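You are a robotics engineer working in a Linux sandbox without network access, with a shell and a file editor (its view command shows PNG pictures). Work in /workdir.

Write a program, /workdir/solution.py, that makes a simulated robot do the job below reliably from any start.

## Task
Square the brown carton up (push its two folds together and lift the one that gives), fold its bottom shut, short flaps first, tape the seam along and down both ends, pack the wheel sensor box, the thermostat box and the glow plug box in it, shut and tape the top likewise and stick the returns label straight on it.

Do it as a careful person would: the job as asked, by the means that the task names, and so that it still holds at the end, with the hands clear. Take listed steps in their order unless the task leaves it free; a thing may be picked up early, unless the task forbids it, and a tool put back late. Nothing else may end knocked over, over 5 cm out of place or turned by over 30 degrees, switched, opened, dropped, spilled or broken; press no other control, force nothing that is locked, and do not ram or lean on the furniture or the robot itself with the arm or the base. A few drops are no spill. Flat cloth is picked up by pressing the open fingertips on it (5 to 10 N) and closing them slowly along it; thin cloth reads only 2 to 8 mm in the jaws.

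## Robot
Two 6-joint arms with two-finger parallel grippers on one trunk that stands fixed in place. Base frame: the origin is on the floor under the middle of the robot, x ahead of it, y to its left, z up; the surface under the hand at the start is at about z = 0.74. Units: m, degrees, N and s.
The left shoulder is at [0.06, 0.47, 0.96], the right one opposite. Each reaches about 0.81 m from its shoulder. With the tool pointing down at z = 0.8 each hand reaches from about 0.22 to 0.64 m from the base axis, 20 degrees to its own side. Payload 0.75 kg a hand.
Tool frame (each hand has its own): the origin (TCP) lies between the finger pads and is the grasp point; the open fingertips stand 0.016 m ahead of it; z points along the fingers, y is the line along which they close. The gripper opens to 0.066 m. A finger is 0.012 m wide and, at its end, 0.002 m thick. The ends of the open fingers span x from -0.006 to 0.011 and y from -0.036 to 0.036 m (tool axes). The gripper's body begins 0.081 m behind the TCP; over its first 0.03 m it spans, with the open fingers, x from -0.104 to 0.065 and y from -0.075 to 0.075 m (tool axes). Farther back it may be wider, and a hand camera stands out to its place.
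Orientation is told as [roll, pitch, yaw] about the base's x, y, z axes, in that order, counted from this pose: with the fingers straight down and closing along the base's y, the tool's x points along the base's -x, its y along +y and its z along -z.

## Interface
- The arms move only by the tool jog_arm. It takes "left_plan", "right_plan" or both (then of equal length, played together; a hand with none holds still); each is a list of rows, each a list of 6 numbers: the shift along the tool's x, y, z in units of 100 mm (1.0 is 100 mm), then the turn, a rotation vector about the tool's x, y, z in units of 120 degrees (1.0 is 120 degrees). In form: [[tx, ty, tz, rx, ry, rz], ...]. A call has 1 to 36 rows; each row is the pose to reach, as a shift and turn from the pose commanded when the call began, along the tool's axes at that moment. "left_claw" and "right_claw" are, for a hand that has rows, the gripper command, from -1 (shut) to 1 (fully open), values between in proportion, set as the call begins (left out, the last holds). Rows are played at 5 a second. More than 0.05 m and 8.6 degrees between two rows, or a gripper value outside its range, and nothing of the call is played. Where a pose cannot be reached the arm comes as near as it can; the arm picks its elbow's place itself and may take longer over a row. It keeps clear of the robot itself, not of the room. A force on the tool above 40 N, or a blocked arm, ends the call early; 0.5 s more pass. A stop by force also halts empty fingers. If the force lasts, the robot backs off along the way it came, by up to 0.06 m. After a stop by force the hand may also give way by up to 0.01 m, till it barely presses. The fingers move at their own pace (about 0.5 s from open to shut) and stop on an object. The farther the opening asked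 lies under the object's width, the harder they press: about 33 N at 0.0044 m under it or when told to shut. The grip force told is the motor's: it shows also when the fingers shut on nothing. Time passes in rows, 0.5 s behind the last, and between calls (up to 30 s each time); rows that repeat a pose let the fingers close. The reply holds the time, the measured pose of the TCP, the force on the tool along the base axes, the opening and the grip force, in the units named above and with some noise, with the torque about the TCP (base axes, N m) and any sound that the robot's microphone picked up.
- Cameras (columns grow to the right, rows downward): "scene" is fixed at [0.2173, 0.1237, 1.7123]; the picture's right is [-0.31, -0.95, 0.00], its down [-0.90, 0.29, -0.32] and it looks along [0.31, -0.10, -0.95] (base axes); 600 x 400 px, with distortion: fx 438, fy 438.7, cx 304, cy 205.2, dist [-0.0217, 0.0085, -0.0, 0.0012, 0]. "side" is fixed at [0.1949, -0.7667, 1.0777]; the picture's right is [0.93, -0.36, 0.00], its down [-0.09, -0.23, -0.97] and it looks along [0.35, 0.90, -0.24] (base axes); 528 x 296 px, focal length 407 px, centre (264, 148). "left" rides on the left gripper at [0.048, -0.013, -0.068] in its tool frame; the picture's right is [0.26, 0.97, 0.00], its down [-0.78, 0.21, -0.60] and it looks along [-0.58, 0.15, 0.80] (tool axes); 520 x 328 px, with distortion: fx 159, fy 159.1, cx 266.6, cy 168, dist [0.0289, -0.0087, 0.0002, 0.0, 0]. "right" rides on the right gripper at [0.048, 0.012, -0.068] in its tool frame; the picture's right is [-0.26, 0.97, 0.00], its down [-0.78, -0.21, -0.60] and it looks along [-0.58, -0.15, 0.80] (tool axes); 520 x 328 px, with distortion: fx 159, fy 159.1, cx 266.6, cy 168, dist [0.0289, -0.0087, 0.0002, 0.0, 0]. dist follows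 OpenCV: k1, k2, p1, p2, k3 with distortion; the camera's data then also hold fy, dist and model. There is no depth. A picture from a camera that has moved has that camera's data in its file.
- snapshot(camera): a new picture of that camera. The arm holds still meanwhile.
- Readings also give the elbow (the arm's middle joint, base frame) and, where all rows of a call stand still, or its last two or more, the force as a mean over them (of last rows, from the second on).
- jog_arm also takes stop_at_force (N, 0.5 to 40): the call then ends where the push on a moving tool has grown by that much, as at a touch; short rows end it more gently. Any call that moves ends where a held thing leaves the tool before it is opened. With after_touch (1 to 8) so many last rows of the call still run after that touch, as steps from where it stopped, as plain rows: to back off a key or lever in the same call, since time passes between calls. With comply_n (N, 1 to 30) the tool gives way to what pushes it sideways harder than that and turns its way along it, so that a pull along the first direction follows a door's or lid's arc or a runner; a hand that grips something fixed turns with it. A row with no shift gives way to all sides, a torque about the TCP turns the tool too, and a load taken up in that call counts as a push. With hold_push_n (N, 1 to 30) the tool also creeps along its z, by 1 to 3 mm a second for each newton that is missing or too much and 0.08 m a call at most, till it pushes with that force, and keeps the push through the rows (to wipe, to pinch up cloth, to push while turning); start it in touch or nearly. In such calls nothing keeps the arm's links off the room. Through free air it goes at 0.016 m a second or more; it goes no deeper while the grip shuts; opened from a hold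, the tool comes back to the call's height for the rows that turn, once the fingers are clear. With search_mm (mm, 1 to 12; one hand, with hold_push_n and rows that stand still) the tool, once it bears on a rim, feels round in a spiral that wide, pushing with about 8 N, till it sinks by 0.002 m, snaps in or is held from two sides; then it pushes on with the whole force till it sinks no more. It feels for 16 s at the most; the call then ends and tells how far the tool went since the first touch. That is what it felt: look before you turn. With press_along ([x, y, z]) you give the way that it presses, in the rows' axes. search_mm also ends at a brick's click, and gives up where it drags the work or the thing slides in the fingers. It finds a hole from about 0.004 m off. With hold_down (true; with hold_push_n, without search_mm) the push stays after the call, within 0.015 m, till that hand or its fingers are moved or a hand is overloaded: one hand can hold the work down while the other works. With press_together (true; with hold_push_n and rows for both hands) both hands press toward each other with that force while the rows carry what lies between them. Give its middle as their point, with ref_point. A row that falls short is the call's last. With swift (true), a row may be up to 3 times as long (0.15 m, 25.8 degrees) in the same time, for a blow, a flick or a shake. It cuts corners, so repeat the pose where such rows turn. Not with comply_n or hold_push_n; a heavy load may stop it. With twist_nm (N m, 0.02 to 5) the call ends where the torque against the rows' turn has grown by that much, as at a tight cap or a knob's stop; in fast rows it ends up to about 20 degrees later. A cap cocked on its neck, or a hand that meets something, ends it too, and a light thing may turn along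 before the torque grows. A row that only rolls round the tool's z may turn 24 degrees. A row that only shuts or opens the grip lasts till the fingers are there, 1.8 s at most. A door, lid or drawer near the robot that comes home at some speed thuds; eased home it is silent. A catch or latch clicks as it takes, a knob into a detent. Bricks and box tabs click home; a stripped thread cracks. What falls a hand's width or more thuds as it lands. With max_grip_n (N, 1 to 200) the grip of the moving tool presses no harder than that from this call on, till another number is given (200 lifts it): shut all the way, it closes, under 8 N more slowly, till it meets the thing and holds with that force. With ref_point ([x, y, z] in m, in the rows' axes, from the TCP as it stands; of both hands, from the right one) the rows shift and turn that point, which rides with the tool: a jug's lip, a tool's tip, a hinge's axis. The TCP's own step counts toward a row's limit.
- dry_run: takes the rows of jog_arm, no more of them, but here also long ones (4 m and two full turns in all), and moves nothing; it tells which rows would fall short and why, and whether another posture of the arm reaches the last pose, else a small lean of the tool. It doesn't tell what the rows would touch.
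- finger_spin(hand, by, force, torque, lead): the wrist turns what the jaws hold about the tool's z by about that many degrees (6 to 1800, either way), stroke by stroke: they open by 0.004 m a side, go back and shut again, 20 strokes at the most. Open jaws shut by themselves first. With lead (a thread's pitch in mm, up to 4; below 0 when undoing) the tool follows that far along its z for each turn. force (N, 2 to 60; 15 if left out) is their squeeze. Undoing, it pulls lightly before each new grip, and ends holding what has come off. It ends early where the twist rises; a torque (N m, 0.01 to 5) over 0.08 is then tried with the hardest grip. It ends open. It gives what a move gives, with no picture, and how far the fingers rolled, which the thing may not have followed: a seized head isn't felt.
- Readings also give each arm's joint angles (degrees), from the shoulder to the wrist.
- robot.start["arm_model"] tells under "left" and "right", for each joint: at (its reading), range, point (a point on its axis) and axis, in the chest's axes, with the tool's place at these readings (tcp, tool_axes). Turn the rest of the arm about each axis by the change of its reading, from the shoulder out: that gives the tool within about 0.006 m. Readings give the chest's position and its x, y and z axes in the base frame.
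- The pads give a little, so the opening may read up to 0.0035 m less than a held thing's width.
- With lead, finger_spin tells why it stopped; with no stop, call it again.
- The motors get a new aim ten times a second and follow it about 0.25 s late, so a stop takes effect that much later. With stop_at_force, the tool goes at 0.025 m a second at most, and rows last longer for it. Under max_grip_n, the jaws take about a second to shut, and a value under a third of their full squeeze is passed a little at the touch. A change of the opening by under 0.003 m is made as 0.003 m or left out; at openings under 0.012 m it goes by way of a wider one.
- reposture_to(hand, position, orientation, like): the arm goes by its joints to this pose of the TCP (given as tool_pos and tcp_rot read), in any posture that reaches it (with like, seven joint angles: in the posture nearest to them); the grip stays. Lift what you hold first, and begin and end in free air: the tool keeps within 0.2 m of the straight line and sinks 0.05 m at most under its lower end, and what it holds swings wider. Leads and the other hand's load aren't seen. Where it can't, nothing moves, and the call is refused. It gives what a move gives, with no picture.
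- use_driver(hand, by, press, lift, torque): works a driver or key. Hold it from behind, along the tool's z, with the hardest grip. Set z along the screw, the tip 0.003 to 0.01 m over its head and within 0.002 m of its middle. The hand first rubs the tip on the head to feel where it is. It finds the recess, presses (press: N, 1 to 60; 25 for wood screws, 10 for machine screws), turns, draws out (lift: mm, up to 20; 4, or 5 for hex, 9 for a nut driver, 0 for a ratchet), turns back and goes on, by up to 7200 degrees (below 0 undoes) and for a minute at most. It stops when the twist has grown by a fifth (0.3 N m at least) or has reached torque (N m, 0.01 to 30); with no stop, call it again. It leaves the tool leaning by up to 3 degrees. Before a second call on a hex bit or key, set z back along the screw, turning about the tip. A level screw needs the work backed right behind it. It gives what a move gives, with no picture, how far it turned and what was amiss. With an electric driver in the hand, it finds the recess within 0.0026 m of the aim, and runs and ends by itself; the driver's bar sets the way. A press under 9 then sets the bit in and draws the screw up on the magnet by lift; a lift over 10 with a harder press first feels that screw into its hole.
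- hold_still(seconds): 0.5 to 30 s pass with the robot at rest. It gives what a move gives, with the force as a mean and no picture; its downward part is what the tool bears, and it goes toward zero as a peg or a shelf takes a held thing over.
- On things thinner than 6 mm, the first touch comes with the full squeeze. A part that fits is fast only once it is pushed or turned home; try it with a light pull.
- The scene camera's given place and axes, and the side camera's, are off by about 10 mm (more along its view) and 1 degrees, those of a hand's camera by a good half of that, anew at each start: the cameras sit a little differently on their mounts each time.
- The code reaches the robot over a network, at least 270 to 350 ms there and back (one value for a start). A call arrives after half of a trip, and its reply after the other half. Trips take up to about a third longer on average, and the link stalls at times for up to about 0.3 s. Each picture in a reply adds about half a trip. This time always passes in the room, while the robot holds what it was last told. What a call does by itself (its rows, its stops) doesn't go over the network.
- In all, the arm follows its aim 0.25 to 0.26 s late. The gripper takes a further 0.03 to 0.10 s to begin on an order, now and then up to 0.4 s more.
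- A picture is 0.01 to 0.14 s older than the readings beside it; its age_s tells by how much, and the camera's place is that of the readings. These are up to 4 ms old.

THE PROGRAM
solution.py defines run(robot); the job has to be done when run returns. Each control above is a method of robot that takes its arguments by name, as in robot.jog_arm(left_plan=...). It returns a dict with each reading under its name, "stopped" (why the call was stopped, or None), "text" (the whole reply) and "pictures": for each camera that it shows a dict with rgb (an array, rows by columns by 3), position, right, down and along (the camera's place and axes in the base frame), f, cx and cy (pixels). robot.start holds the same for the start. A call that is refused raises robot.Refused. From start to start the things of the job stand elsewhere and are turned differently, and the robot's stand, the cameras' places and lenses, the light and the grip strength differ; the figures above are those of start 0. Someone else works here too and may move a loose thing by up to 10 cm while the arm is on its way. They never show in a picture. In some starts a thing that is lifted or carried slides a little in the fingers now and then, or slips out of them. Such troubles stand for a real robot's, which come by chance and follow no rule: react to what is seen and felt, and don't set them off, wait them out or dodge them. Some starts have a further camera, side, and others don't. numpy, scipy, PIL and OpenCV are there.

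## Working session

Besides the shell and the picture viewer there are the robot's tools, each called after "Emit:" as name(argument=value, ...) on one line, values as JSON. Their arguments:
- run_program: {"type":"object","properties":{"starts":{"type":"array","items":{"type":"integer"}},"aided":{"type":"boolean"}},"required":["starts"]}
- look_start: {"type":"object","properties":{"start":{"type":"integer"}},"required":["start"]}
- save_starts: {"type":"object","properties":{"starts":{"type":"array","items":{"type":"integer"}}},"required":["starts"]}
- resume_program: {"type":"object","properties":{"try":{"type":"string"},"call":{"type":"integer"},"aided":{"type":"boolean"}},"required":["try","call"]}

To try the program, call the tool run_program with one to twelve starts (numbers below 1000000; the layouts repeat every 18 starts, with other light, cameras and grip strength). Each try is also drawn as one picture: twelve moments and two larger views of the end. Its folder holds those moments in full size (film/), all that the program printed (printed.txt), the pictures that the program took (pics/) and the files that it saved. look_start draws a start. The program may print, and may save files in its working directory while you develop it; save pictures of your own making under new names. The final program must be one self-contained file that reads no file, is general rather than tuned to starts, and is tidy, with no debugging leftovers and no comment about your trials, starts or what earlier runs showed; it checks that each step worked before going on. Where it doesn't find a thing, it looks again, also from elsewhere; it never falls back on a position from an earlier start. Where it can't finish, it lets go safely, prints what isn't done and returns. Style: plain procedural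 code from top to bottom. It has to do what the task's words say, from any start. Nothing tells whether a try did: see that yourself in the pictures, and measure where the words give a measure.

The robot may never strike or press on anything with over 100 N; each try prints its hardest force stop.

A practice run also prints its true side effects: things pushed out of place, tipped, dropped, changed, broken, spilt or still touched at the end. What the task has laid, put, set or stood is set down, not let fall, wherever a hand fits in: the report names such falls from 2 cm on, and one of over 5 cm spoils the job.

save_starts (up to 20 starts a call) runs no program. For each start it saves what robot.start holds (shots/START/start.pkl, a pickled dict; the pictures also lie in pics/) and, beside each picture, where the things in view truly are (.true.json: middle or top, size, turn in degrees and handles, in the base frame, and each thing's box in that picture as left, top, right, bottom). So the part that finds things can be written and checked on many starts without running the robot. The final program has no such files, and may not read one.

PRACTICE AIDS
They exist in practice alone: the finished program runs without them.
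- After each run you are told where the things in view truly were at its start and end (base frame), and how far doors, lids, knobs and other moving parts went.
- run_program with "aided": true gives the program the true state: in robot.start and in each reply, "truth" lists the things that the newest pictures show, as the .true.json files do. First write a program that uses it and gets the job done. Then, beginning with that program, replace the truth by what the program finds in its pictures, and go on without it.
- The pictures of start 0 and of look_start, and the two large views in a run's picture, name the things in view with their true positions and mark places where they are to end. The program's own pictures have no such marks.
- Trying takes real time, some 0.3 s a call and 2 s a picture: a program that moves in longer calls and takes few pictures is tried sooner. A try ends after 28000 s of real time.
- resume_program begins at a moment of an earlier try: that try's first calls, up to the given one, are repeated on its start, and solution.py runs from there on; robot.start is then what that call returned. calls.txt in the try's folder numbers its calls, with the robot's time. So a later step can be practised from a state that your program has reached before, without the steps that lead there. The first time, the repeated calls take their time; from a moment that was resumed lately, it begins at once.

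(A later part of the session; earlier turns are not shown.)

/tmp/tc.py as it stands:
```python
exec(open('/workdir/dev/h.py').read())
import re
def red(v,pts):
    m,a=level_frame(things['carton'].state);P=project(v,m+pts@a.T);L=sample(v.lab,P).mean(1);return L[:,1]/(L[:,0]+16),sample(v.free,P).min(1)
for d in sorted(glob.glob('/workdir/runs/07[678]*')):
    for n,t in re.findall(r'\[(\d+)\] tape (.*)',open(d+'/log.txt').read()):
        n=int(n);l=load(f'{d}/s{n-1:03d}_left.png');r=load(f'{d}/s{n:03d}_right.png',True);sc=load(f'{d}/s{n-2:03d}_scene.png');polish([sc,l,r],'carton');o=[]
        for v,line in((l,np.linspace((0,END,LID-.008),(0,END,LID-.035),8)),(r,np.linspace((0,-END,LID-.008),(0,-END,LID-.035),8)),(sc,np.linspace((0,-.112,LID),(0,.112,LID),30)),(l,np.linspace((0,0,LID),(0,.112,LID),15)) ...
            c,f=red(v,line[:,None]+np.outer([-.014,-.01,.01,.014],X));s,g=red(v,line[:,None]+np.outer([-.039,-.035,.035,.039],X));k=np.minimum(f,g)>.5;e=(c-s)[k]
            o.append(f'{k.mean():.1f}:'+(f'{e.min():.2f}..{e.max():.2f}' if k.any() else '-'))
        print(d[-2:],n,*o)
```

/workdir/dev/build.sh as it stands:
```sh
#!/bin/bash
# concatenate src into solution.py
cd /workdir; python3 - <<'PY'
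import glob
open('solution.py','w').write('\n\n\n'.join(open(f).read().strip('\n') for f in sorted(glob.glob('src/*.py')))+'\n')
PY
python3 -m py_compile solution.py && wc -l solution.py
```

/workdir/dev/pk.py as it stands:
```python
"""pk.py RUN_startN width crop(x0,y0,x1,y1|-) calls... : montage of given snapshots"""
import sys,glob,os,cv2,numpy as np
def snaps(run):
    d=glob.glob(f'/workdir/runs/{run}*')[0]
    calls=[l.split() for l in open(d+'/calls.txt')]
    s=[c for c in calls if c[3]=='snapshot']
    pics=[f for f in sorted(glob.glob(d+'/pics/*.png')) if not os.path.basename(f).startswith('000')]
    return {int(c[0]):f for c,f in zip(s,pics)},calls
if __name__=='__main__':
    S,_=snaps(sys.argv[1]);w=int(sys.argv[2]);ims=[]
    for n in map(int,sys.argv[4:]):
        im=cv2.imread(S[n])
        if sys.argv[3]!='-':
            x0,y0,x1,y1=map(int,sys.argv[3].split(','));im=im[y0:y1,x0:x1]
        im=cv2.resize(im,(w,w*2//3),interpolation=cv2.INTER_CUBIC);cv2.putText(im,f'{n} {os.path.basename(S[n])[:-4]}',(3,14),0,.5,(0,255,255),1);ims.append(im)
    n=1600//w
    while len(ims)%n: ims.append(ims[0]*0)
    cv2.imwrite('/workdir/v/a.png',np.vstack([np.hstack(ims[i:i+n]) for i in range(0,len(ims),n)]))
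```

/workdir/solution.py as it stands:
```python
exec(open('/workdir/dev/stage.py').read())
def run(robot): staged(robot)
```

```bash
cd /workdir; grep -c "pinning\|fold_long_flaps:8[5-9]" runs/179_*/log.txt; grep -h "tape \[" runs/179_*/log.txt | cut -c1-120; cat dev/tc.py; python3 dev/tc.py 179 612 613 615 618; dev/build.sh; cp solution.py dev/solution_180.py; python3 -m pyflakes solution.py 2>&1 | head; awk 'length>130' solution.py | wc -l
```

```text
runs/179_start611/log.txt:4
runs/179_start612/log.txt:5
runs/179_start613/log.txt:4
runs/179_start614/log.txt:4
runs/179_start615/log.txt:0
runs/179_start616/log.txt:4
runs/179_start617/log.txt:5
runs/179_start618/log.txt:5
[282] tape [np.float64(1.0), np.float64(1.0), np.float64(1.0)]
[689] tape [np.float64(1.0), np.float64(1.0), np.float64(1.0)]
[205] tape [np.float64(1.0), np.float64(1.0), np.float64(1.0)]
[626] tape [np.float64(1.0), np.float64(1.0), np.float64(1.0)]
[204] tape [np.float64(1.0), np.float64(1.0), np.float64(1.0)]
[582] tape [np.float64(1.0), np.float64(1.0), np.float64(1.0)]
[228] tape [np.float64(1.0), np.float64(1.0), np.float64(1.0)]
[647] tape [np.float64(1.0), np.float64(1.0), np.float64(1.0)]
[206] tape [np.float64(1.0), np.float64(1.0), np.float64(1.0)]
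[459] tape [np.float64(1.0), np.float64(1.0), np.float64(1.0)]
[206] tape [np.float64(1.0), np.float64(1.0), np.float64(1.0)]
[591] tape [np.float64(1.0), np.float64(1.0), np.float64(1.0)]
[204] tape [np.float64(1.0), np.float64(1.0), np.float64(1.0)]
[598] tape [np.float64(1.0), np.float64(1.0), np.float64(1.0)]
[227] tape [np.float64(1.0), np.float64(1.0), np.float64(1.0)]
[622] tape [np.float64(1.0), np.float64(1.0), np.float64(1.0)]
"""tc.py RUN starts... : the tape-check pictures of self-contained runs -> v/a.png"""
import sys,cv2,numpy as np,os
sys.path.insert(0,'/workdir/dev')
from pk import snaps
rows=[]
for s in sys.argv[2:]:
    S,calls=snaps(f'{sys.argv[1]}_start{s}')
    cam=lambda n:os.path.basename(S[n]).split('_')[1][:2] if n in S else None
    found=[]
    for n in sorted(S):
        # scene+right (gun laid back), then 3-6 moves, then scene, left, right
        if cam(n)=='sc' and cam(n+1)=='ri' and n+2 not in S and all(n-k not in S for k in range(1,10)):
            m=min(k for k in S if k>n+1)
            if cam(m)=='sc' and cam(m+1)=='le' and cam(m+2)=='ri': found.append(m)
    print(s,found)
    for m in found:
        for k in (1,2):
            im=cv2.imread(S[m+k])[50:290,110:410]
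            im=np.clip((im/255.)**.75*255,0,255).astype(np.uint8)
            im=cv2.resize(im,(200,160),interpolation=cv2.INTER_AREA);cv2.putText(im,f'{s} {m+k}',(3,14),0,.5,(0,255,255),1);rows.append(im)
while len(rows)%8: rows.append(rows[0]*0)
cv2.imwrite('/workdir/v/a.png',np.vstack([np.hstack(rows[i:i+8]) for i in range(0,len(rows),8)]))
612 [203, 624]
613 [202, 580]
615 [204, 457]
618 [225, 620]
2056 solution.py
python3.13: No module named pyflakes
3
```

View /workdir/v/a.png

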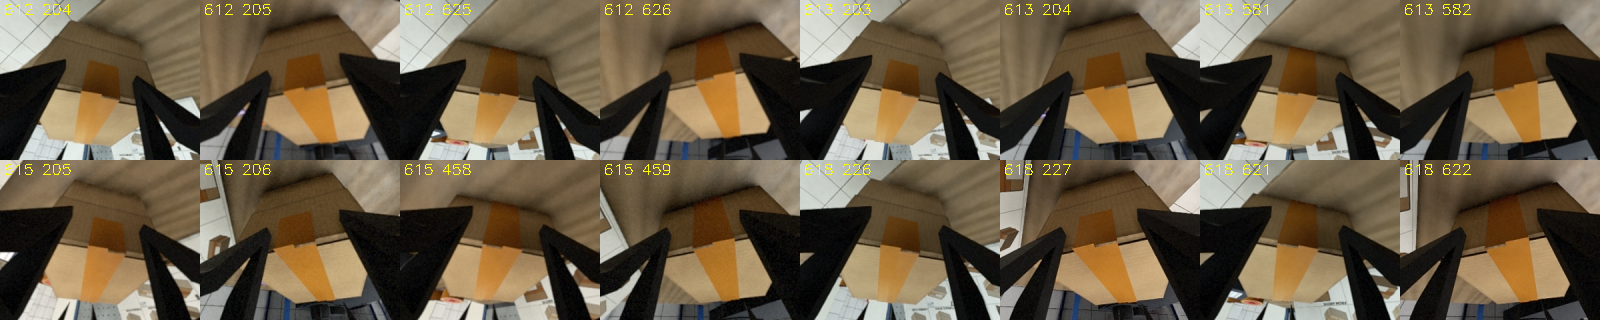

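Emit:
run_program(starts=[557,558,559,560,561,562,563,564,565,566,567,568])

```text
start 557: the program ran to its end; ended at 1344 s after 493 calls; force stops 0; side effects: none; picture: runs/180_start557/film.png
truly, at the start (base frame, m): brown carton middle [0.48, 0.065, 0.742], turned -90.0 degrees; wheel sensor box middle [0.37, 0.302, 0.758], turned 10.0 degrees; brown carton inside top [0.435, 0.065, 0.828], turned -90.0 degrees; thermostat box middle [0.47, 0.275, 0.76], turned -96.0 degrees; glow plug box middle [0.594, 0.353, 0.754], turned 111.0 degrees; returns label middle [0.405, -0.33, 0.815], turned -90.0 degrees; brown carton back bottom flap middle [0.386, -0.105, 0.752], turned to 0.0 degrees (shut 90.0, open 0.0); brown carton right bottom flap middle [0.39, -0.14, 0.745], turned to -0.0 degrees (shut 90.0, open 0.0); brown carton left bottom flap middle [0.39, 0.1, 0.749], turned to 0.0 degrees (shut 90.0, open 0.0); brown carton front bottom flap middle [0.386, 0.065, 0.742], turned to 0.0 degrees (shut 90.0, open 0.0); brown carton left wall middle [0.48, 0.1, 0.749], turned to 2.0 degrees (shut 90.0, open 0.0); brown carton back wall middle [0.48, -0.105, 0.752], turned to 178.0 degrees (shut 90.0, open 0.0); brown carton left top flap middle [0.57, 0.1, 0.749], turned to 0.0 degrees (shut 90.0, open 0.0); brown carton front top flap middle [0.574, 0.065, 0.742], turned to 0.0 degrees (shut 90.0, open 0.0); brown carton back top flap middle [0.574, -0.105, 0.752], turned to 0.0 degrees (shut 90.0, open 0.0); label feeder middle [0.431, -0.33, 0.777], turned -90.0 degrees
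truly, at the end (base frame, m): brown carton middle [0.498, 0.006, 0.792], turned -51.0 degrees; wheel sensor box middle [0.393, -0.091, 0.765], turned -49.0 degrees; brown carton inside top [0.431, -0.049, 0.748], turned -51.0 degrees; thermostat box middle [0.472, -0.02, 0.765], turned -51.0 degrees; glow plug box middle [0.432, -0.054, 0.761], turned 128.0 degrees; returns label middle [0.4, -0.078, 0.845], turned -142.0 degrees; label feeder middle [0.431, -0.33, 0.777], turned -90.0 degrees; brown carton back wall middle [0.368, -0.109, 0.792], turned to 92.2 degrees (shut 90.0, open 0.0); brown carton back top flap middle [0.401, -0.082, 0.843], turned to 90.2 degrees (shut 90.0, open 0.0)
truly, parts that move: brown carton back bottom flap turns from 90 (shut) to 0 (open) degrees: 0 at the start, 0 to 90.3 on the way, 90 at the end; brown carton right bottom flap turns from 90 (shut) to 0 (open) degrees: -0 at the start, -0.2 to 147.1 on the way, 89.7 at the end; brown carton left bottom flap turns from 90 (shut) to 0 (open) degrees: 0 at the start, 0 to 153.2 on the way, 89.7 at the end; brown carton front bottom flap turns from 90 (shut) to 0 (open) degrees: 0 at the start, -0.1 to 90.3 on the way, 90 at the end; brown carton left wall turns from 90 (shut) to 0 (open) degrees: 2 at the start, 2 to 134.9 on the way, 87.8 at the end; brown carton back wall turns from 90 (shut) to 0 (open) degrees: 178 at the start, 45.1 to 178 on the way, 92.2 at the end; brown carton left top flap turns from 90 (shut) to 0 (open) degrees: 0 at the start, -0.4 to 152.7 on the way, 93 at the end; brown carton front top flap turns from 90 (shut) to 0 (open) degrees: 0 at the start, -0.3 to 90.3 on the way, 90.2 at the end
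The carton is packed, taped and labelled.

start 558: the program ran to its end; ended at 1272 s after 474 calls; force stops 0; side effects: none; picture: runs/180_start558/film.png
truly, at the start (base frame, m): brown carton middle [0.48, 0.065, 0.742], turned -90.0 degrees; wheel sensor box middle [0.374, 0.247, 0.758], turned -176.0 degrees; brown carton inside top [0.435, 0.065, 0.828], turned -90.0 degrees; thermostat box middle [0.511, 0.342, 0.76], turned -53.0 degrees; glow plug box middle [0.623, 0.282, 0.754], turned 59.0 degrees; returns label middle [0.405, -0.33, 0.815], turned -90.0 degrees; brown carton back bottom flap middle [0.386, -0.105, 0.752], turned to 0.0 degrees (shut 90.0, open 0.0); brown carton back wall middle [0.48, -0.105, 0.752], turned to 178.0 degrees (shut 90.0, open 0.0); brown carton front bottom flap middle [0.386, 0.065, 0.742], turned to 0.0 degrees (shut 90.0, open 0.0); brown carton left bottom flap middle [0.39, 0.1, 0.749], turned to 0.0 degrees (shut 90.0, open 0.0); brown carton left wall middle [0.48, 0.1, 0.749], turned to 2.0 degrees (shut 90.0, open 0.0); brown carton back top flap middle [0.574, -0.105, 0.752], turned to 0.0 degrees (shut 90.0, open 0.0); brown carton right top flap middle [0.57, -0.14, 0.745], turned to -0.0 degrees (shut 90.0, open 0.0); label feeder middle [0.431, -0.33, 0.777], turned -90.0 degrees; brown carton front top flap middle [0.574, 0.065, 0.742], turned to 0.0 degrees (shut 90.0, open 0.0); brown carton left top flap middle [0.57, 0.1, 0.749], turned to 0.0 degrees (shut 90.0, open 0.0)
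truly, at the end (base frame, m): brown carton middle [0.502, 0.005, 0.792], turned -52.0 degrees; wheel sensor box middle [0.392, -0.086, 0.765], turned 129.0 degrees; brown carton inside top [0.434, -0.049, 0.748], turned -52.0 degrees; thermostat box middle [0.479, -0.019, 0.765], turned -52.0 degrees; glow plug box middle [0.436, -0.055, 0.761], turned -51.0 degrees; returns label middle [0.403, -0.077, 0.845], turned -141.0 degrees; label feeder middle [0.431, -0.33, 0.777], turned -90.0 degrees; brown carton back wall middle [0.37, -0.108, 0.792], turned to 92.2 degrees (shut 90.0, open 0.0); red tape gun middle [0.621, -0.411, 0.769], turned -97.0 degrees; brown carton back top flap middle [0.404, -0.081, 0.843], turned to 90.2 degrees (shut 90.0, open 0.0)
truly, parts that move: brown carton back bottom flap turns from 90 (shut) to 0 (open) degrees: 0 at the start, -0.5 to 90.4 on the way, 90 at the end; brown carton back wall turns from 90 (shut) to 0 (open) degrees: 178 at the start, 47.4 to 178 on the way, 92.2 at the end; brown carton front bottom flap turns from 90 (shut) to 0 (open) degrees: 0 at the start, 0 to 90.4 on the way, 90 at the end; brown carton left bottom flap turns from 90 (shut) to 0 (open) degrees: 0 at the start, -0.4 to 153.5 on the way, 89.7 at the end; brown carton left wall turns from 90 (shut) to 0 (open) degrees: 2 at the start, 2 to 132.6 on the way, 87.8 at the end; brown carton back top flap turns from 90 (shut) to 0 (open) degrees: 0 at the start, -3.1 to 90.3 on the way, 90.2 at the end; brown carton right top flap turns from 90 (shut) to 0 (open) degrees: -0 at the start, -0.2 to 146.9 on the way, 90 at the end; brown carton front top flap turns from 90 (shut) to 0 (open) degrees: 0 at the start, -2 to 90.2 on the way, 90.1 at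 the end
The carton is packed, taped and labelled.

start 559: the program ran to its end; ended at 1279 s after 471 calls; force stops 0; side effects: none; picture: runs/180_start559/film.png
truly, at the start (base frame, m): wheel sensor box middle [0.369, 0.326, 0.758], turned -115.0 degrees; brown carton inside top [0.435, 0.065, 0.828], turned -90.0 degrees; thermostat box middle [0.508, 0.246, 0.76], turned 143.0 degrees; glow plug box middle [0.58, 0.343, 0.754], turned -174.0 degrees; returns label middle [0.405, -0.33, 0.815], turned -90.0 degrees; brown carton back bottom flap middle [0.386, -0.105, 0.752], turned to 0.0 degrees (shut 90.0, open 0.0); brown carton right bottom flap middle [0.39, -0.14, 0.745], turned to -0.0 degrees (shut 90.0, open 0.0); brown carton left bottom flap middle [0.39, 0.1, 0.749], turned to 0.0 degrees (shut 90.0, open 0.0); brown carton front bottom flap middle [0.386, 0.065, 0.742], turned to 0.0 degrees (shut 90.0, open 0.0); brown carton back wall middle [0.48, -0.105, 0.752], turned to 178.0 degrees (shut 90.0, open 0.0); brown carton left wall middle [0.48, 0.1, 0.749], turned to 2.0 degrees (shut 90.0, open 0.0); brown carton left top flap middle [0.57, 0.1, 0.749], turned to 0.0 degrees (shut 90.0, open 0.0); label feeder middle [0.431, -0.33, 0.777], turned -90.0 degrees; brown carton back top flap middle [0.574, -0.105, 0.752], turned to 0.0 degrees (shut 90.0, open 0.0); brown carton front top flap middle [0.574, 0.065, 0.742], turned to 0.0 degrees (shut 90.0, open 0.0)
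truly, at the end (base frame, m): brown carton middle [0.507, 0.006, 0.792], turned -52.0 degrees; wheel sensor box middle [0.399, -0.087, 0.765], turned 128.0 degrees; brown carton inside top [0.439, -0.048, 0.748], turned -52.0 degrees; thermostat box middle [0.481, -0.015, 0.767], turned 129.0 degrees; glow plug box middle [0.438, -0.05, 0.761], turned 128.0 degrees; returns label middle [0.406, -0.076, 0.845], turned -141.0 degrees; label feeder middle [0.431, -0.33, 0.777], turned -90.0 degrees; brown carton back wall middle [0.372, -0.104, 0.792], turned to 90.8 degrees (shut 90.0, open 0.0); red tape gun middle [0.623, -0.412, 0.769], turned -99.0 degrees
truly, parts that move: brown carton back bottom flap turns from 90 (shut) to 0 (open) degrees: 0 at the start, -0.1 to 90.3 on the way, 90 at the end; brown carton right bottom flap turns from 90 (shut) to 0 (open) degrees: -0 at the start, -1 to 146.7 on the way, 89.7 at the end; brown carton left bottom flap turns from 90 (shut) to 0 (open) degrees: 0 at the start, -1 to 146.1 on the way, 89.7 at the end; brown carton front bottom flap turns from 90 (shut) to 0 (open) degrees: 0 at the start, -0.8 to 90.3 on the way, 90 at the end; brown carton back wall turns from 90 (shut) to 0 (open) degrees: 178 at the start, 45.2 to 178 on the way, 90.8 at the end; brown carton left wall turns from 90 (shut) to 0 (open) degrees: 2 at the start, 2 to 134.8 on the way, 89.2 at the end; brown carton left top flap turns from 90 (shut) to 0 (open) degrees: 0 at the start, -1 to 148.1 on the way, 90.1 at the end; brown carton back top flap turns from 90 (shut) to 0 (open) degrees: 0 at the start, -2.6 to 90.3 on the way, 90.2 at the end
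The carton is packed, taped and labelled.

start 560: the program ran to its end; ended at 1370 s after 503 calls; force stops 0; side effects: none; picture: runs/180_start560/film.png
truly, at the start (base frame, m): wheel sensor box middle [0.355, 0.306, 0.758], turned 128.0 degrees; brown carton inside top [0.435, 0.065, 0.828], turned -90.0 degrees; thermostat box middle [0.467, 0.246, 0.76], turned 22.0 degrees; glow plug box middle [0.65, 0.334, 0.754], turned 60.0 degrees; returns label middle [0.405, -0.33, 0.815], turned -90.0 degrees; brown carton back bottom flap middle [0.386, -0.105, 0.752], turned to 0.0 degrees (shut 90.0, open 0.0); brown carton front bottom flap middle [0.386, 0.065, 0.742], turned to 0.0 degrees (shut 90.0, open 0.0); brown carton left bottom flap middle [0.39, 0.1, 0.749], turned to 0.0 degrees (shut 90.0, open 0.0); brown carton back wall middle [0.48, -0.105, 0.752], turned to 178.0 degrees (shut 90.0, open 0.0); brown carton left wall middle [0.48, 0.1, 0.749], turned to 2.0 degrees (shut 90.0, open 0.0); brown carton back top flap middle [0.574, -0.105, 0.752], turned to 0.0 degrees (shut 90.0, open 0.0); label feeder middle [0.431, -0.33, 0.777], turned -90.0 degrees; brown carton right top flap middle [0.57, -0.14, 0.745], turned to -0.0 degrees (shut 90.0, open 0.0); brown carton front top flap middle [0.574, 0.065, 0.742], turned to 0.0 degrees (shut 90.0, open 0.0); brown carton left top flap middle [0.57, 0.1, 0.749], turned to 0.0 degrees (shut 90.0, open 0.0)
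truly, at the end (base frame, m): brown carton middle [0.503, 0.004, 0.792], turned -52.0 degrees; wheel sensor box middle [0.391, -0.09, 0.765], turned 128.0 degrees; brown carton inside top [0.434, -0.049, 0.748], turned -52.0 degrees; thermostat box middle [0.482, -0.017, 0.765], turned -52.0 degrees; glow plug box middle [0.434, -0.054, 0.761], turned -52.0 degrees; returns label middle [0.402, -0.082, 0.845], turned -144.0 degrees; label feeder middle [0.431, -0.33, 0.777], turned -90.0 degrees; brown carton back wall middle [0.368, -0.106, 0.792], turned to 91.9 degrees (shut 90.0, open 0.0); red tape gun middle [0.621, -0.426, 0.769], turned -99.0 degrees
truly, parts that move: brown carton back bottom flap turns from 90 (shut) to 0 (open) degrees: 0 at the start, -1.2 to 90.3 on the way, 90 at the end; brown carton front bottom flap turns from 90 (shut) to 0 (open) degrees: 0 at the start, -0.8 to 90.3 on the way, 90 at the end; brown carton left bottom flap turns from 90 (shut) to 0 (open) degrees: 0 at the start, -0.5 to 152.9 on the way, 89.7 at the end; brown carton back wall turns from 90 (shut) to 0 (open) degrees: 178 at the start, 46.1 to 178 on the way, 91.9 at the end; brown carton left wall turns from 90 (shut) to 0 (open) degrees: 2 at the start, 2 to 134 on the way, 88.1 at the end; brown carton back top flap turns from 90 (shut) to 0 (open) degrees: 0 at the start, -3.1 to 90.3 on the way, 90.2 at the end; brown carton right top flap turns from 90 (shut) to 0 (open) degrees: -0 at the start, -0 to 145.8 on the way, 89.9 at the end; brown carton front top flap turns from 90 (shut) to 0 (open) degrees: 0 at the start, -1.2 to 90.3 on the way, 90.2 at the end
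The carton is packed, taped and labelled.

start 561: the program ran to its end; ended at 1355 s after 496 calls; force stops 0; side effects: none; picture: runs/180_start561/film.png
truly, at the start (base frame, m): brown carton middle [0.342, 0.123, 0.742], turned -70.0 degrees; wheel sensor box middle [0.54, 0.288, 0.758], turned -61.0 degrees; brown carton inside top [0.3, 0.108, 0.828], turned -70.0 degrees; thermostat box middle [0.281, 0.35, 0.76], turned -110.0 degrees; glow plug box middle [0.496, 0.391, 0.754], turned 172.0 degrees; returns label middle [0.279, -0.364, 0.815], turned -80.0 degrees; brown carton back bottom flap middle [0.311, -0.068, 0.752], turned to 0.0 degrees (shut 90.0, open 0.0); brown carton right bottom flap middle [0.326, -0.1, 0.745], turned to -0.0 degrees (shut 90.0, open 0.0); brown carton back wall middle [0.399, -0.037, 0.752], turned to 178.0 degrees (shut 90.0, open 0.0); brown carton front bottom flap middle [0.254, 0.092, 0.742], turned to 0.0 degrees (shut 90.0, open 0.0); brown carton right wall middle [0.411, -0.07, 0.745], turned to 2.0 degrees (shut 90.0, open 0.0); brown carton left bottom flap middle [0.246, 0.126, 0.749], turned to 0.0 degrees (shut 90.0, open 0.0); brown carton left wall middle [0.33, 0.156, 0.749], turned to 2.0 degrees (shut 90.0, open 0.0); brown carton back top flap middle [0.488, -0.006, 0.752], turned to 0.0 degrees (shut 90.0, open 0.0); brown carton right top flap middle [0.496, -0.04, 0.745], turned to -0.0 degrees (shut 90.0, open 0.0); brown carton front top flap middle [0.431, 0.154, 0.742], turned to 0.0 degrees (shut 90.0, open 0.0)
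truly, at the end (base frame, m): brown carton middle [0.508, -0.012, 0.792], turned -53.0 degrees; wheel sensor box middle [0.394, -0.103, 0.765], turned -53.0 degrees; brown carton inside top [0.439, -0.064, 0.748], turned -53.0 degrees; thermostat box middle [0.483, -0.027, 0.765], turned 127.0 degrees; glow plug box middle [0.439, -0.068, 0.761], turned 125.0 degrees; returns label middle [0.408, -0.1, 0.845], turned -144.0 degrees; label feeder middle [0.304, -0.359, 0.777], turned -80.0 degrees; red tape gun middle [0.579, -0.446, 0.769], turned -99.0 degrees; brown carton back wall middle [0.373, -0.121, 0.792], turned to 92.2 degrees (shut 90.0, open 0.0); brown carton back top flap middle [0.407, -0.095, 0.843], turned to 90.2 degrees (shut 90.0, open 0.0)
truly, parts that move: brown carton back bottom flap turns from 90 (shut) to 0 (open) degrees: 0 at the start, -0.2 to 90.3 on the way, 90 at the end; brown carton right bottom flap turns from 90 (shut) to 0 (open) degrees: -0 at the start, -0.4 to 146.8 on the way, 89.7 at the end; brown carton back wall turns from 90 (shut) to 0 (open) degrees: 178 at the start, 45.7 to 178 on the way, 92.2 at the end; brown carton front bottom flap turns from 90 (shut) to 0 (open) degrees: 0 at the start, 0 to 90.3 on the way, 90 at the end; brown carton right wall turns from 90 (shut) to 0 (open) degrees: 2 at the start, 2 to 134.3 on the way, 87.8 at the end; brown carton left bottom flap turns from 90 (shut) to 0 (open) degrees: 0 at the start, -0.7 to 152.5 on the way, 89.7 at the end; brown carton left wall turns from 90 (shut) to 0 (open) degrees: 2 at the start, 2 to 134.3 on the way, 87.8 at the end; brown carton back top flap turns from 90 (shut) to 0 (open) degrees: 0 at the start, -3.3 to 90.3 on the way, 90.2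 at the end
Trouble while packing the glow plug box: stopped in row 4 (left hand): the held thing left the tool; the commanded pose is now the measured one.
The carton is packed, taped and labelled.

start 562: the program ran to its end; ended at 525 s after 159 calls; force stops 0; side effects: returns carton right top is still touched; returns carton front bottom is still touched; picture: runs/180_start562/film.png
truly, at the start (base frame, m): brown carton middle [0.48, 0.065, 0.742], turned -90.0 degrees; wheel sensor box middle [0.359, 0.312, 0.758], turned -42.0 degrees; brown carton inside top [0.435, 0.065, 0.828], turned -90.0 degrees; thermostat box middle [0.645, 0.322, 0.76], turned -175.0 degrees; glow plug box middle [0.538, 0.305, 0.754], turned 118.0 degrees; returns label middle [0.405, -0.33, 0.815], turned -90.0 degrees; brown carton back bottom flap middle [0.386, -0.105, 0.752], turned to 0.0 degrees (shut 90.0, open 0.0); brown carton right bottom flap middle [0.39, -0.14, 0.745], turned to -0.0 degrees (shut 90.0, open 0.0); brown carton back wall middle [0.48, -0.105, 0.752], turned to 178.0 degrees (shut 90.0, open 0.0); brown carton front bottom flap middle [0.386, 0.065, 0.742], turned to 0.0 degrees (shut 90.0, open 0.0); brown carton left bottom flap middle [0.39, 0.1, 0.749], turned to 0.0 degrees (shut 90.0, open 0.0); brown carton left wall middle [0.48, 0.1, 0.749], turned to 2.0 degrees (shut 90.0, open 0.0); brown carton back top flap middle [0.574, -0.105, 0.752], turned to 0.0 degrees (shut 90.0, open 0.0); label feeder middle [0.431, -0.33, 0.777], turned -90.0 degrees; brown carton front top flap middle [0.574, 0.065, 0.742], turned to 0.0 degrees (shut 90.0, open 0.0); brown carton left top flap middle [0.57, 0.1, 0.749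], turned to 0.0 degrees (shut 90.0, open 0.0)
truly, at the end (base frame, m): brown carton middle [0.319, 0.455, 0.877], turned -173.0 degrees; wheel sensor box middle [0.434, 0.284, 0.758], turned -28.0 degrees; brown carton inside top [0.305, 0.393, 0.95], turned -173.0 degrees; thermostat box middle [0.645, 0.322, 0.76], turned -175.0 degrees; glow plug box middle [0.537, 0.322, 0.754], turned 119.0 degrees; returns label middle [0.405, -0.33, 0.815], turned -90.0 degrees; brown carton front bottom flap middle [0.291, 0.492, 0.958], turned to -2.0 degrees (shut 90.0, open 0.0); brown carton right bottom flap middle [0.152, 0.397, 0.948], turned to 1.0 degrees (shut 90.0, open 0.0); brown carton back bottom flap middle [0.242, 0.333, 1.012], turned to -0.8 degrees (shut 90.0, open 0.0); brown carton left bottom flap middle [0.383, 0.424, 1.016], turned to 0.4 degrees (shut 90.0, open 0.0); brown carton right wall middle [0.179, 0.362, 0.869], turned to 72.7 degrees (shut 90.0, open 0.0); brown carton back wall middle [0.27, 0.297, 0.929], turned to 107.3 degrees (shut 90.0, open 0.0); brown carton left wall middle [0.411, 0.39, 0.937], turned to 72.7 degrees (shut 90.0, open 0.0); brown carton front top flap middle [0.348, 0.418, 0.795], turned to 1.2 degrees (shut 90.0, open 0.0); brown carton right top flap middle [0.205, 0.328, 0.79], turned to -0.7 degrees (shut 90.0, open 0.0); brown carton back top flap middle [0.299, 0.261, 0.848], turned to 0.0 degrees (shut 90.0, open 0.0)
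truly, parts that move: brown carton back bottom flap turns from 90 (shut) to 0 (open) degrees: 0 at the start, -0.9 to 0 on the way, -0.8 at the end; brown carton right bottom flap turns from 90 (shut) to 0 (open) degrees: -0 at the start, -0 to 1.1 on the way, 1 at the end; brown carton back wall turns from 90 (shut) to 0 (open) degrees: 178 at the start, 45 to 178 on the way, 107.3 at the end; brown carton front bottom flap turns from 90 (shut) to 0 (open) degrees: 0 at the start, -4.2 to 2.6 on the way, -2 at the end; brown carton left bottom flap turns from 90 (shut) to 0 (open) degrees: 0 at the start, 0 to 3.2 on the way, 0.4 at the end; brown carton left wall turns from 90 (shut) to 0 (open) degrees: 2 at the start, 2 to 135 on the way, 72.7 at the end; brown carton back top flap turns from 90 (shut) to 0 (open) degrees: 0 at the start, 0 to 0 on the way, 0 at the end; brown carton front top flap turns from 90 (shut) to 0 (open) degrees: 0 at the start, 0 to 2.1 on the way, 1.2 at the end
Trouble while squaring the carton: the carton is not seen where it should be.
Trouble while squaring the carton: the carton is not seen where it should be.
Trouble while squaring the carton: the carton is not seen where it should be.
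Trouble while squaring the carton: the carton is not seen where it should be.
Trouble while squaring the carton: the carton is not seen where it should be.
Trouble while squaring the carton: the carton is not seen where it should be.
Trouble while squaring the carton: the carton is not found.
Not done: squaring the carton, standing it bottom up, folding the bottom's short flaps, shutting and taping the bottom, turning the carton over, packing the wheel sensor box, packing the thermostat box, packing the glow plug box, centring the boxes, folding the top's short flaps, shutting and taping the top, sticking the label on, taking the hands clear

start 563: the program ran to its end; ended at 1356 s after 483 calls; force stops 0; side effects: none; picture: runs/180_start563/film.png
truly, at the start (base frame, m): brown carton middle [0.48, 0.065, 0.742], turned -90.0 degrees; wheel sensor box middle [0.377, 0.348, 0.758], turned -92.0 degrees; brown carton inside top [0.435, 0.065, 0.828], turned -90.0 degrees; thermostat box middle [0.494, 0.237, 0.76], turned -141.0 degrees; glow plug box middle [0.607, 0.357, 0.754], turned -140.0 degrees; returns label middle [0.405, -0.33, 0.815], turned -90.0 degrees; brown carton back bottom flap middle [0.386, -0.105, 0.752], turned to 0.0 degrees (shut 90.0, open 0.0); brown carton right bottom flap middle [0.39, -0.14, 0.745], turned to -0.0 degrees (shut 90.0, open 0.0); brown carton front bottom flap middle [0.386, 0.065, 0.742], turned to 0.0 degrees (shut 90.0, open 0.0); brown carton left bottom flap middle [0.39, 0.1, 0.749], turned to 0.0 degrees (shut 90.0, open 0.0); brown carton back wall middle [0.48, -0.105, 0.752], turned to 178.0 degrees (shut 90.0, open 0.0); brown carton left wall middle [0.48, 0.1, 0.749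], turned to 2.0 degrees (shut 90.0, open 0.0); brown carton left top flap middle [0.57, 0.1, 0.749], turned to 0.0 degrees (shut 90.0, open 0.0); label feeder middle [0.431, -0.33, 0.777], turned -90.0 degrees; brown carton back top flap middle [0.574, -0.105, 0.752], turned to 0.0 degrees (shut 90.0, open 0.0); brown carton front top flap middle [0.574, 0.065, 0.742], turned to 0.0 degrees (shut 90.0, open 0.0)
truly, at the end (base frame, m): brown carton middle [0.502, 0.003, 0.792], turned -54.0 degrees; wheel sensor box middle [0.392, -0.087, 0.765], turned 129.0 degrees; brown carton inside top [0.432, -0.048, 0.748], turned -54.0 degrees; thermostat box middle [0.472, -0.016, 0.765], turned 127.0 degrees; glow plug box middle [0.431, -0.051, 0.761], turned 126.0 degrees; returns label middle [0.396, -0.078, 0.845], turned -144.0 degrees; label feeder middle [0.431, -0.33, 0.777], turned -90.0 degrees; brown carton back wall middle [0.366, -0.105, 0.792], turned to 92.1 degrees (shut 90.0, open 0.0)
truly, parts that move: brown carton back bottom flap turns from 90 (shut) to 0 (open) degrees: 0 at the start, 0 to 90.3 on the way, 90 at the end; brown carton right bottom flap turns from 90 (shut) to 0 (open) degrees: -0 at the start, -1.3 to 146.5 on the way, 89.7 at the end; brown carton front bottom flap turns from 90 (shut) to 0 (open) degrees: 0 at the start, -0.6 to 90.3 on the way, 90 at the end; brown carton left bottom flap turns from 90 (shut) to 0 (open) degrees: 0 at the start, -1.4 to 153.1 on the way, 89.7 at the end; brown carton back wall turns from 90 (shut) to 0 (open) degrees: 178 at the start, 45.1 to 178 on the way, 92.1 at the end; brown carton left wall turns from 90 (shut) to 0 (open) degrees: 2 at the start, 2 to 134.9 on the way, 87.9 at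 the end; brown carton left top flap turns from 90 (shut) to 0 (open) degrees: 0 at the start, -1.1 to 147.9 on the way, 90 at the end; brown carton back top flap turns from 90 (shut) to 0 (open) degrees: 0 at the start, -3.1 to 90.3 on the way, 90.2 at the end
The carton is packed, taped and labelled.

start 564: the program ran to its end; ended at 1349 s after 502 calls; force stops 0; side effects: none; picture: runs/180_start564/film.png
truly, at the start (base frame, m): brown carton middle [0.431, 0.033, 0.742], turned -82.0 degrees; wheel sensor box middle [0.364, 0.289, 0.758], turned 73.0 degrees; brown carton inside top [0.387, 0.027, 0.828], turned -82.0 degrees; thermostat box middle [0.494, 0.259, 0.76], turned -63.0 degrees; glow plug box middle [0.68, 0.249, 0.754], turned 13.0 degrees; returns label middle [0.43, -0.346, 0.815], turned -77.0 degrees; brown carton back bottom flap middle [0.361, -0.148, 0.752], turned to 0.0 degrees (shut 90.0, open 0.0); brown carton front bottom flap middle [0.339, 0.02, 0.742], turned to 0.0 degrees (shut 90.0, open 0.0); brown carton left bottom flap middle [0.338, 0.055, 0.749], turned to 0.0 degrees (shut 90.0, open 0.0); brown carton back wall middle [0.454, -0.136, 0.752], turned to 178.0 degrees (shut 90.0, open 0.0); brown carton right bottom flap middle [0.37, -0.182, 0.745], turned to -0.0 degrees (shut 90.0, open 0.0); brown carton left wall middle [0.427, 0.068, 0.749], turned to 2.0 degrees (shut 90.0, open 0.0); brown carton back top flap middle [0.547, -0.123, 0.752], turned to 0.0 degrees (shut 90.0, open 0.0); brown carton front top flap middle [0.524, 0.045, 0.742], turned to 0.0 degrees (shut 90.0, open 0.0); brown carton left top flap middle [0.516, 0.08, 0.749], turned to 0.0 degrees (shut 90.0,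 open 0.0); label feeder middle [0.456, -0.34, 0.777], turned -77.0 degrees
truly, at the end (base frame, m): wheel sensor box middle [0.393, -0.088, 0.765], turned -49.0 degrees; brown carton inside top [0.431, -0.048, 0.748], turned -51.0 degrees; thermostat box middle [0.476, -0.018, 0.765], turned -51.0 degrees; glow plug box middle [0.433, -0.053, 0.761], turned -51.0 degrees; returns label middle [0.402, -0.08, 0.845], turned -141.0 degrees; label feeder middle [0.456, -0.34, 0.777], turned -77.0 degrees; brown carton back wall middle [0.368, -0.107, 0.792], turned to 92.2 degrees (shut 90.0, open 0.0); red tape gun middle [0.621, -0.442, 0.769], turned -94.0 degrees; brown carton back top flap middle [0.402, -0.08, 0.843], turned to 90.2 degrees (shut 90.0, open 0.0)
truly, parts that move: brown carton back bottom flap turns from 90 (shut) to 0 (open) degrees: 0 at the start, -1 to 90.3 on the way, 90 at the end; brown carton front bottom flap turns from 90 (shut) to 0 (open) degrees: 0 at the start, -1.8 to 90.3 on the way, 90 at the end; brown carton left bottom flap turns from 90 (shut) to 0 (open) degrees: 0 at the start, -1 to 153.3 on the way, 89.7 at the end; brown carton back wall turns from 90 (shut) to 0 (open) degrees: 178 at the start, 45 to 178 on the way, 92.2 at the end; brown carton right bottom flap turns from 90 (shut) to 0 (open) degrees: -0 at the start, -0.5 to 146.9 on the way, 89.7 at the end; brown carton left wall turns from 90 (shut) to 0 (open) degrees: 2 at the start, 2 to 135 on the way, 87.8 at the end; brown carton back top flap turns from 90 (shut) to 0 (open) degrees: 0 at the start, -2.7 to 90.3 on the way, 90.2 at the end; brown carton front top flap turns from 90 (shut) to 0 (open) degrees: 0 at the start, -1.7 to 90.3 on the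 way, 90.2 at the end
The carton is packed, taped and labelled.

start 565: the program ran to its end; ended at 1334 s after 485 calls; force stops 0; side effects: none; picture: runs/180_start565/film.png
truly, at the start (base frame, m): brown carton middle [0.455, 0.062, 0.742], turned -83.0 degrees; wheel sensor box middle [0.353, 0.289, 0.758], turned 137.0 degrees; brown carton inside top [0.41, 0.056, 0.828], turned -83.0 degrees; thermostat box middle [0.455, 0.259, 0.76], turned -87.0 degrees; glow plug box middle [0.413, 0.416, 0.754], turned 74.0 degrees; returns label middle [0.31, -0.367, 0.815], turned -94.0 degrees; brown carton front bottom flap middle [0.362, 0.05, 0.742], turned to 0.0 degrees (shut 90.0, open 0.0); brown carton back bottom flap middle [0.382, -0.119, 0.752], turned to 0.0 degrees (shut 90.0, open 0.0); brown carton left bottom flap middle [0.361, 0.085, 0.749], turned to 0.0 degrees (shut 90.0, open 0.0); brown carton back wall middle [0.476, -0.107, 0.752], turned to 178.0 degrees (shut 90.0, open 0.0); brown carton left wall middle [0.45, 0.096, 0.749], turned to 2.0 degrees (shut 90.0, open 0.0); brown carton left top flap middle [0.54, 0.107, 0.749], turned to 0.0 degrees (shut 90.0, open 0.0); brown carton front top flap middle [0.548, 0.073, 0.742], turned to 0.0 degrees (shut 90.0, open 0.0); brown carton back top flap middle [0.569, -0.096, 0.752], turned to 0.0 degrees (shut 90.0, open 0.0)
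truly, at the end (base frame, m): brown carton middle [0.508, 0.002, 0.792], turned -53.0 degrees; wheel sensor box middle [0.395, -0.092, 0.765], turned 127.0 degrees; brown carton inside top [0.438, -0.051, 0.748], turned -53.0 degrees; thermostat box middle [0.482, -0.013, 0.765], turned 127.0 degrees; glow plug box middle [0.438, -0.053, 0.761], turned -52.0 degrees; returns label middle [0.41, -0.079, 0.845], turned -143.0 degrees; label feeder middle [0.336, -0.368, 0.777], turned -94.0 degrees; red tape gun middle [0.527, -0.439, 0.769], turned -103.0 degrees; brown carton back wall middle [0.373, -0.108, 0.792], turned to 92.2 degrees (shut 90.0, open 0.0); brown carton back top flap middle [0.407, -0.082, 0.843], turned to 90.2 degrees (shut 90.0, open 0.0)
truly, parts that move: brown carton front bottom flap turns from 90 (shut) to 0 (open) degrees: 0 at the start, -0.2 to 90.3 on the way, 90 at the end; brown carton back bottom flap turns from 90 (shut) to 0 (open) degrees: 0 at the start, 0 to 90.3 on the way, 90 at the end; brown carton left bottom flap turns from 90 (shut) to 0 (open) degrees: 0 at the start, 0 to 148.6 on the way, 89.7 at the end; brown carton back wall turns from 90 (shut) to 0 (open) degrees: 178 at the start, 45.7 to 178 on the way, 92.2 at the end; brown carton left wall turns from 90 (shut) to 0 (open) degrees: 2 at the start, 2 to 134.3 on the way, 87.8 at the end; brown carton left top flap turns from 90 (shut) to 0 (open) degrees: 0 at the start, -0.1 to 149.1 on the way, 90.7 at the end; brown carton front top flap turns from 90 (shut) to 0 (open) degrees: 0 at the start, 0 to 90.1 on the way, 90 at the end; brown carton back top flap turns from 90 (shut) to 0 (open) degrees: 0 at the start, -3.3 to 90.3 on the way, 90.2 at the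 end
The carton is packed, taped and labelled.

start 566: the program ran to its end; ended at 1346 s after 493 calls; force stops 0; side effects: none; picture: runs/180_start566/film.png
truly, at the start (base frame, m): wheel sensor box middle [0.354, 0.37, 0.758], turned -91.0 degrees; brown carton inside top [0.429, 0.17, 0.828], turned -88.0 degrees; thermostat box middle [0.605, 0.369, 0.76], turned 118.0 degrees; glow plug box middle [0.477, 0.395, 0.754], turned 152.0 degrees; returns label middle [0.416, -0.338, 0.815], turned -116.0 degrees; brown carton back bottom flap middle [0.384, -0.001, 0.752], turned to 0.0 degrees (shut 90.0, open 0.0); brown carton right bottom flap middle [0.389, -0.036, 0.745], turned to -0.0 degrees (shut 90.0, open 0.0); brown carton back wall middle [0.478, 0.002, 0.752], turned to 178.0 degrees (shut 90.0, open 0.0); brown carton front bottom flap middle [0.379, 0.169, 0.742], turned to 0.0 degrees (shut 90.0, open 0.0); brown carton right wall middle [0.479, -0.033, 0.745], turned to 2.0 degrees (shut 90.0, open 0.0); brown carton left bottom flap middle [0.382, 0.204, 0.749], turned to 0.0 degrees (shut 90.0, open 0.0); brown carton left wall middle [0.472, 0.207, 0.749], turned to 2.0 degrees (shut 90.0, open 0.0); brown carton back top flap middle [0.572, 0.005, 0.752], turned to 0.0 degrees (shut 90.0, open 0.0); brown carton right top flap middle [0.569, -0.031, 0.745], turned to -0.0 degrees (shut 90.0, open 0.0); brown carton left top flap middle [0.562, 0.209, 0.749], turned to 0.0 degrees (shut 90.0, open 0.0); brown carton front top flap middle [0.567, 0.174, 0.742], turned to 0.0 degrees (shut 90.0, open 0.0)
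truly, at the end (base frame, m): brown carton middle [0.501, 0.005, 0.792], turned -52.0 degrees; wheel sensor box middle [0.39, -0.09, 0.765], turned -52.0 degrees; brown carton inside top [0.432, -0.048, 0.748], turned -52.0 degrees; thermostat box middle [0.481, -0.016, 0.765], turned 128.0 degrees; glow plug box middle [0.433, -0.052, 0.761], turned 128.0 degrees; returns label middle [0.401, -0.075, 0.845], turned -141.0 degrees; label feeder middle [0.439, -0.35, 0.777], turned -116.0 degrees; brown carton back wall middle [0.368, -0.106, 0.792], turned to 92.2 degrees (shut 90.0, open 0.0)
truly, parts that move: brown carton back bottom flap turns from 90 (shut) to 0 (open) degrees: 0 at the start, 0 to 90.3 on the way, 90 at the end; brown carton right bottom flap turns from 90 (shut) to 0 (open) degrees: -0 at the start, -0.8 to 147 on the way, 89.7 at the end; brown carton back wall turns from 90 (shut) to 0 (open) degrees: 178 at the start, 48.3 to 178 on the way, 92.2 at the end; brown carton front bottom flap turns from 90 (shut) to 0 (open) degrees: 0 at the start, -0.1 to 90.3 on the way, 90 at the end; brown carton right wall turns from 90 (shut) to 0 (open) degrees: 2 at the start, 2 to 131.7 on the way, 87.8 at the end; brown carton left bottom flap turns from 90 (shut) to 0 (open) degrees: 0 at the start, -0.1 to 152.8 on the way, 89.7 at the end; brown carton left wall turns from 90 (shut) to 0 (open) degrees: 2 at the start, 2 to 131.7 on the way, 87.8 at the end; brown carton back top flap turns from 90 (shut) to 0 (open) degrees: 0 at the start, -2.7 to 90.3 on the way, 90.2 at the end
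Trouble while squaring the carton: the carton did not stay square.
The carton is packed, taped and labelled.

start 567: the program ran to its end; ended at 1362 s after 485 calls; force stops 0; side effects: none; picture: runs/180_start567/film.png
truly, at the start (base frame, m): brown carton middle [0.48, 0.065, 0.742], turned -90.0 degrees; wheel sensor box middle [0.595, 0.383, 0.758], turned -8.0 degrees; brown carton inside top [0.435, 0.065, 0.828], turned -90.0 degrees; thermostat box middle [0.481, 0.369, 0.76], turned -150.0 degrees; glow plug box middle [0.596, 0.251, 0.754], turned -46.0 degrees; returns label middle [0.405, -0.33, 0.815], turned -90.0 degrees; brown carton left wall middle [0.48, 0.1, 0.749], turned to 2.0 degrees (shut 90.0, open 0.0); brown carton left bottom flap middle [0.39, 0.1, 0.749], turned to 0.0 degrees (shut 90.0, open 0.0); brown carton back bottom flap middle [0.386, -0.105, 0.752], turned to 0.0 degrees (shut 90.0, open 0.0); brown carton left top flap middle [0.57, 0.1, 0.749], turned to 0.0 degrees (shut 90.0, open 0.0); brown carton front bottom flap middle [0.386, 0.065, 0.742], turned to 0.0 degrees (shut 90.0, open 0.0); brown carton right bottom flap middle [0.39, -0.14, 0.745], turned to -0.0 degrees (shut 90.0, open 0.0); brown carton front top flap middle [0.574, 0.065, 0.742], turned to 0.0 degrees (shut 90.0, open 0.0); brown carton back wall middle [0.48, -0.105, 0.752], turned to 178.0 degrees (shut 90.0, open 0.0); brown carton back top flap middle [0.574, -0.105, 0.752], turned to 0.0 degrees (shut 90.0, open 0.0); brown carton right top flap middle [0.57, -0.14, 0.745], turned to -0.0 degrees (shut 90.0, open 0.0)
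truly, at the end (base frame, m): brown carton middle [0.507, 0.006, 0.792], turned -51.0 degrees; wheel sensor box middle [0.401, -0.087, 0.765], turned -50.0 degrees; brown carton inside top [0.439, -0.049, 0.748], turned -51.0 degrees; thermostat box middle [0.485, -0.021, 0.765], turned 128.0 degrees; glow plug box middle [0.44, -0.052, 0.761], turned -52.0 degrees; returns label middle [0.41, -0.08, 0.845], turned -142.0 degrees; label feeder middle [0.431, -0.33, 0.777], turned -90.0 degrees; brown carton back wall middle [0.376, -0.108, 0.792], turned to 92.2 degrees (shut 90.0, open 0.0)
truly, parts that move: brown carton left wall turns from 90 (shut) to 0 (open) degrees: 2 at the start, 2 to 135 on the way, 87.8 at the end; brown carton left bottom flap turns from 90 (shut) to 0 (open) degrees: 0 at the start, -0.8 to 152.8 on the way, 89.7 at the end; brown carton back bottom flap turns from 90 (shut) to 0 (open) degrees: 0 at the start, 0 to 90.3 on the way, 90 at the end; brown carton left top flap turns from 90 (shut) to 0 (open) degrees: 0 at the start, 0 to 151.1 on the way, 91.9 at the end; brown carton front bottom flap turns from 90 (shut) to 0 (open) degrees: 0 at the start, 0 to 90.3 on the way, 90 at the end; brown carton right bottom flap turns from 90 (shut) to 0 (open) degrees: -0 at the start, -0.4 to 147 on the way, 89.7 at the end; brown carton front top flap turns from 90 (shut) to 0 (open) degrees: 0 at the start, -1.1 to 90.3 on the way, 90.2 at the end; brown carton back wall turns from 90 (shut) to 0 (open) degrees: 178 at the start, 45 to 178 on the way, 92.2 at the end
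The carton is packed, taped and labelled.

start 568: the program ran to its end; ended at 1430 s after 522 calls; force stops 0; side effects: none; picture: runs/180_start568/film.png
truly, at the start (base frame, m): wheel sensor box middle [0.423, 0.237, 0.758], turned -172.0 degrees; brown carton inside top [0.435, 0.065, 0.828], turned -90.0 degrees; thermostat box middle [0.47, 0.325, 0.76], turned -157.0 degrees; glow plug box middle [0.597, 0.332, 0.754], turned -98.0 degrees; returns label middle [0.405, -0.33, 0.815], turned -90.0 degrees; brown carton back bottom flap middle [0.386, -0.105, 0.752], turned to 0.0 degrees (shut 90.0, open 0.0); brown carton right bottom flap middle [0.39, -0.14, 0.745], turned to -0.0 degrees (shut 90.0, open 0.0); brown carton back wall middle [0.48, -0.105, 0.752], turned to 178.0 degrees (shut 90.0, open 0.0); brown carton front bottom flap middle [0.386, 0.065, 0.742], turned to 0.0 degrees (shut 90.0, open 0.0); brown carton left bottom flap middle [0.39, 0.1, 0.749], turned to 0.0 degrees (shut 90.0, open 0.0); brown carton left wall middle [0.48, 0.1, 0.749], turned to 2.0 degrees (shut 90.0, open 0.0); brown carton back top flap middle [0.574, -0.105, 0.752], turned to 0.0 degrees (shut 90.0, open 0.0); label feeder middle [0.431, -0.33, 0.777], turned -90.0 degrees; brown carton front top flap middle [0.574, 0.065, 0.742], turned to 0.0 degrees (shut 90.0, open 0.0); brown carton left top flap middle [0.57, 0.1, 0.749], turned to 0.0 degrees (shut 90.0, open 0.0)
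truly, at the end (base frame, m): brown carton middle [0.502, 0.006, 0.792], turned -54.0 degrees; wheel sensor box middle [0.389, -0.079, 0.765], turned 126.0 degrees; brown carton inside top [0.432, -0.045, 0.748], turned -54.0 degrees; thermostat box middle [0.473, -0.013, 0.765], turned 128.0 degrees; glow plug box middle [0.431, -0.048, 0.761], turned 126.0 degrees; returns label middle [0.4, -0.076, 0.845], turned -144.0 degrees; label feeder middle [0.431, -0.33, 0.777], turned -90.0 degrees; brown carton back wall middle [0.366, -0.102, 0.792], turned to 92.2 degrees (shut 90.0, open 0.0)
truly, parts that move: brown carton back bottom flap turns from 90 (shut) to 0 (open) degrees: 0 at the start, 0 to 90.3 on the way, 90 at the end; brown carton right bottom flap turns from 90 (shut) to 0 (open) degrees: -0 at the start, -0 to 146.9 on the way, 89.7 at the end; brown carton back wall turns from 90 (shut) to 0 (open) degrees: 178 at the start, 45 to 178 on the way, 92.2 at the end; brown carton front bottom flap turns from 90 (shut) to 0 (open) degrees: 0 at the start, -1.1 to 90.3 on the way, 90 at the end; brown carton left bottom flap turns from 90 (shut) to 0 (open) degrees: 0 at the start, -0.7 to 151.1 on the way, 89.7 at the end; brown carton left wall turns from 90 (shut) to 0 (open) degrees: 2 at the start, 2 to 135 on the way, 87.8 at the end; brown carton back top flap turns from 90 (shut) to 0 (open) degrees: 0 at the start, -3 to 90.3 on the way, 90.2 at the end; brown carton front top flap turns from 90 (shut) to 0 (open) degrees: 0 at the start, -2.5 to 90.3 on the way, 90.2 at the end
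The carton is packed, taped and labelled.
```

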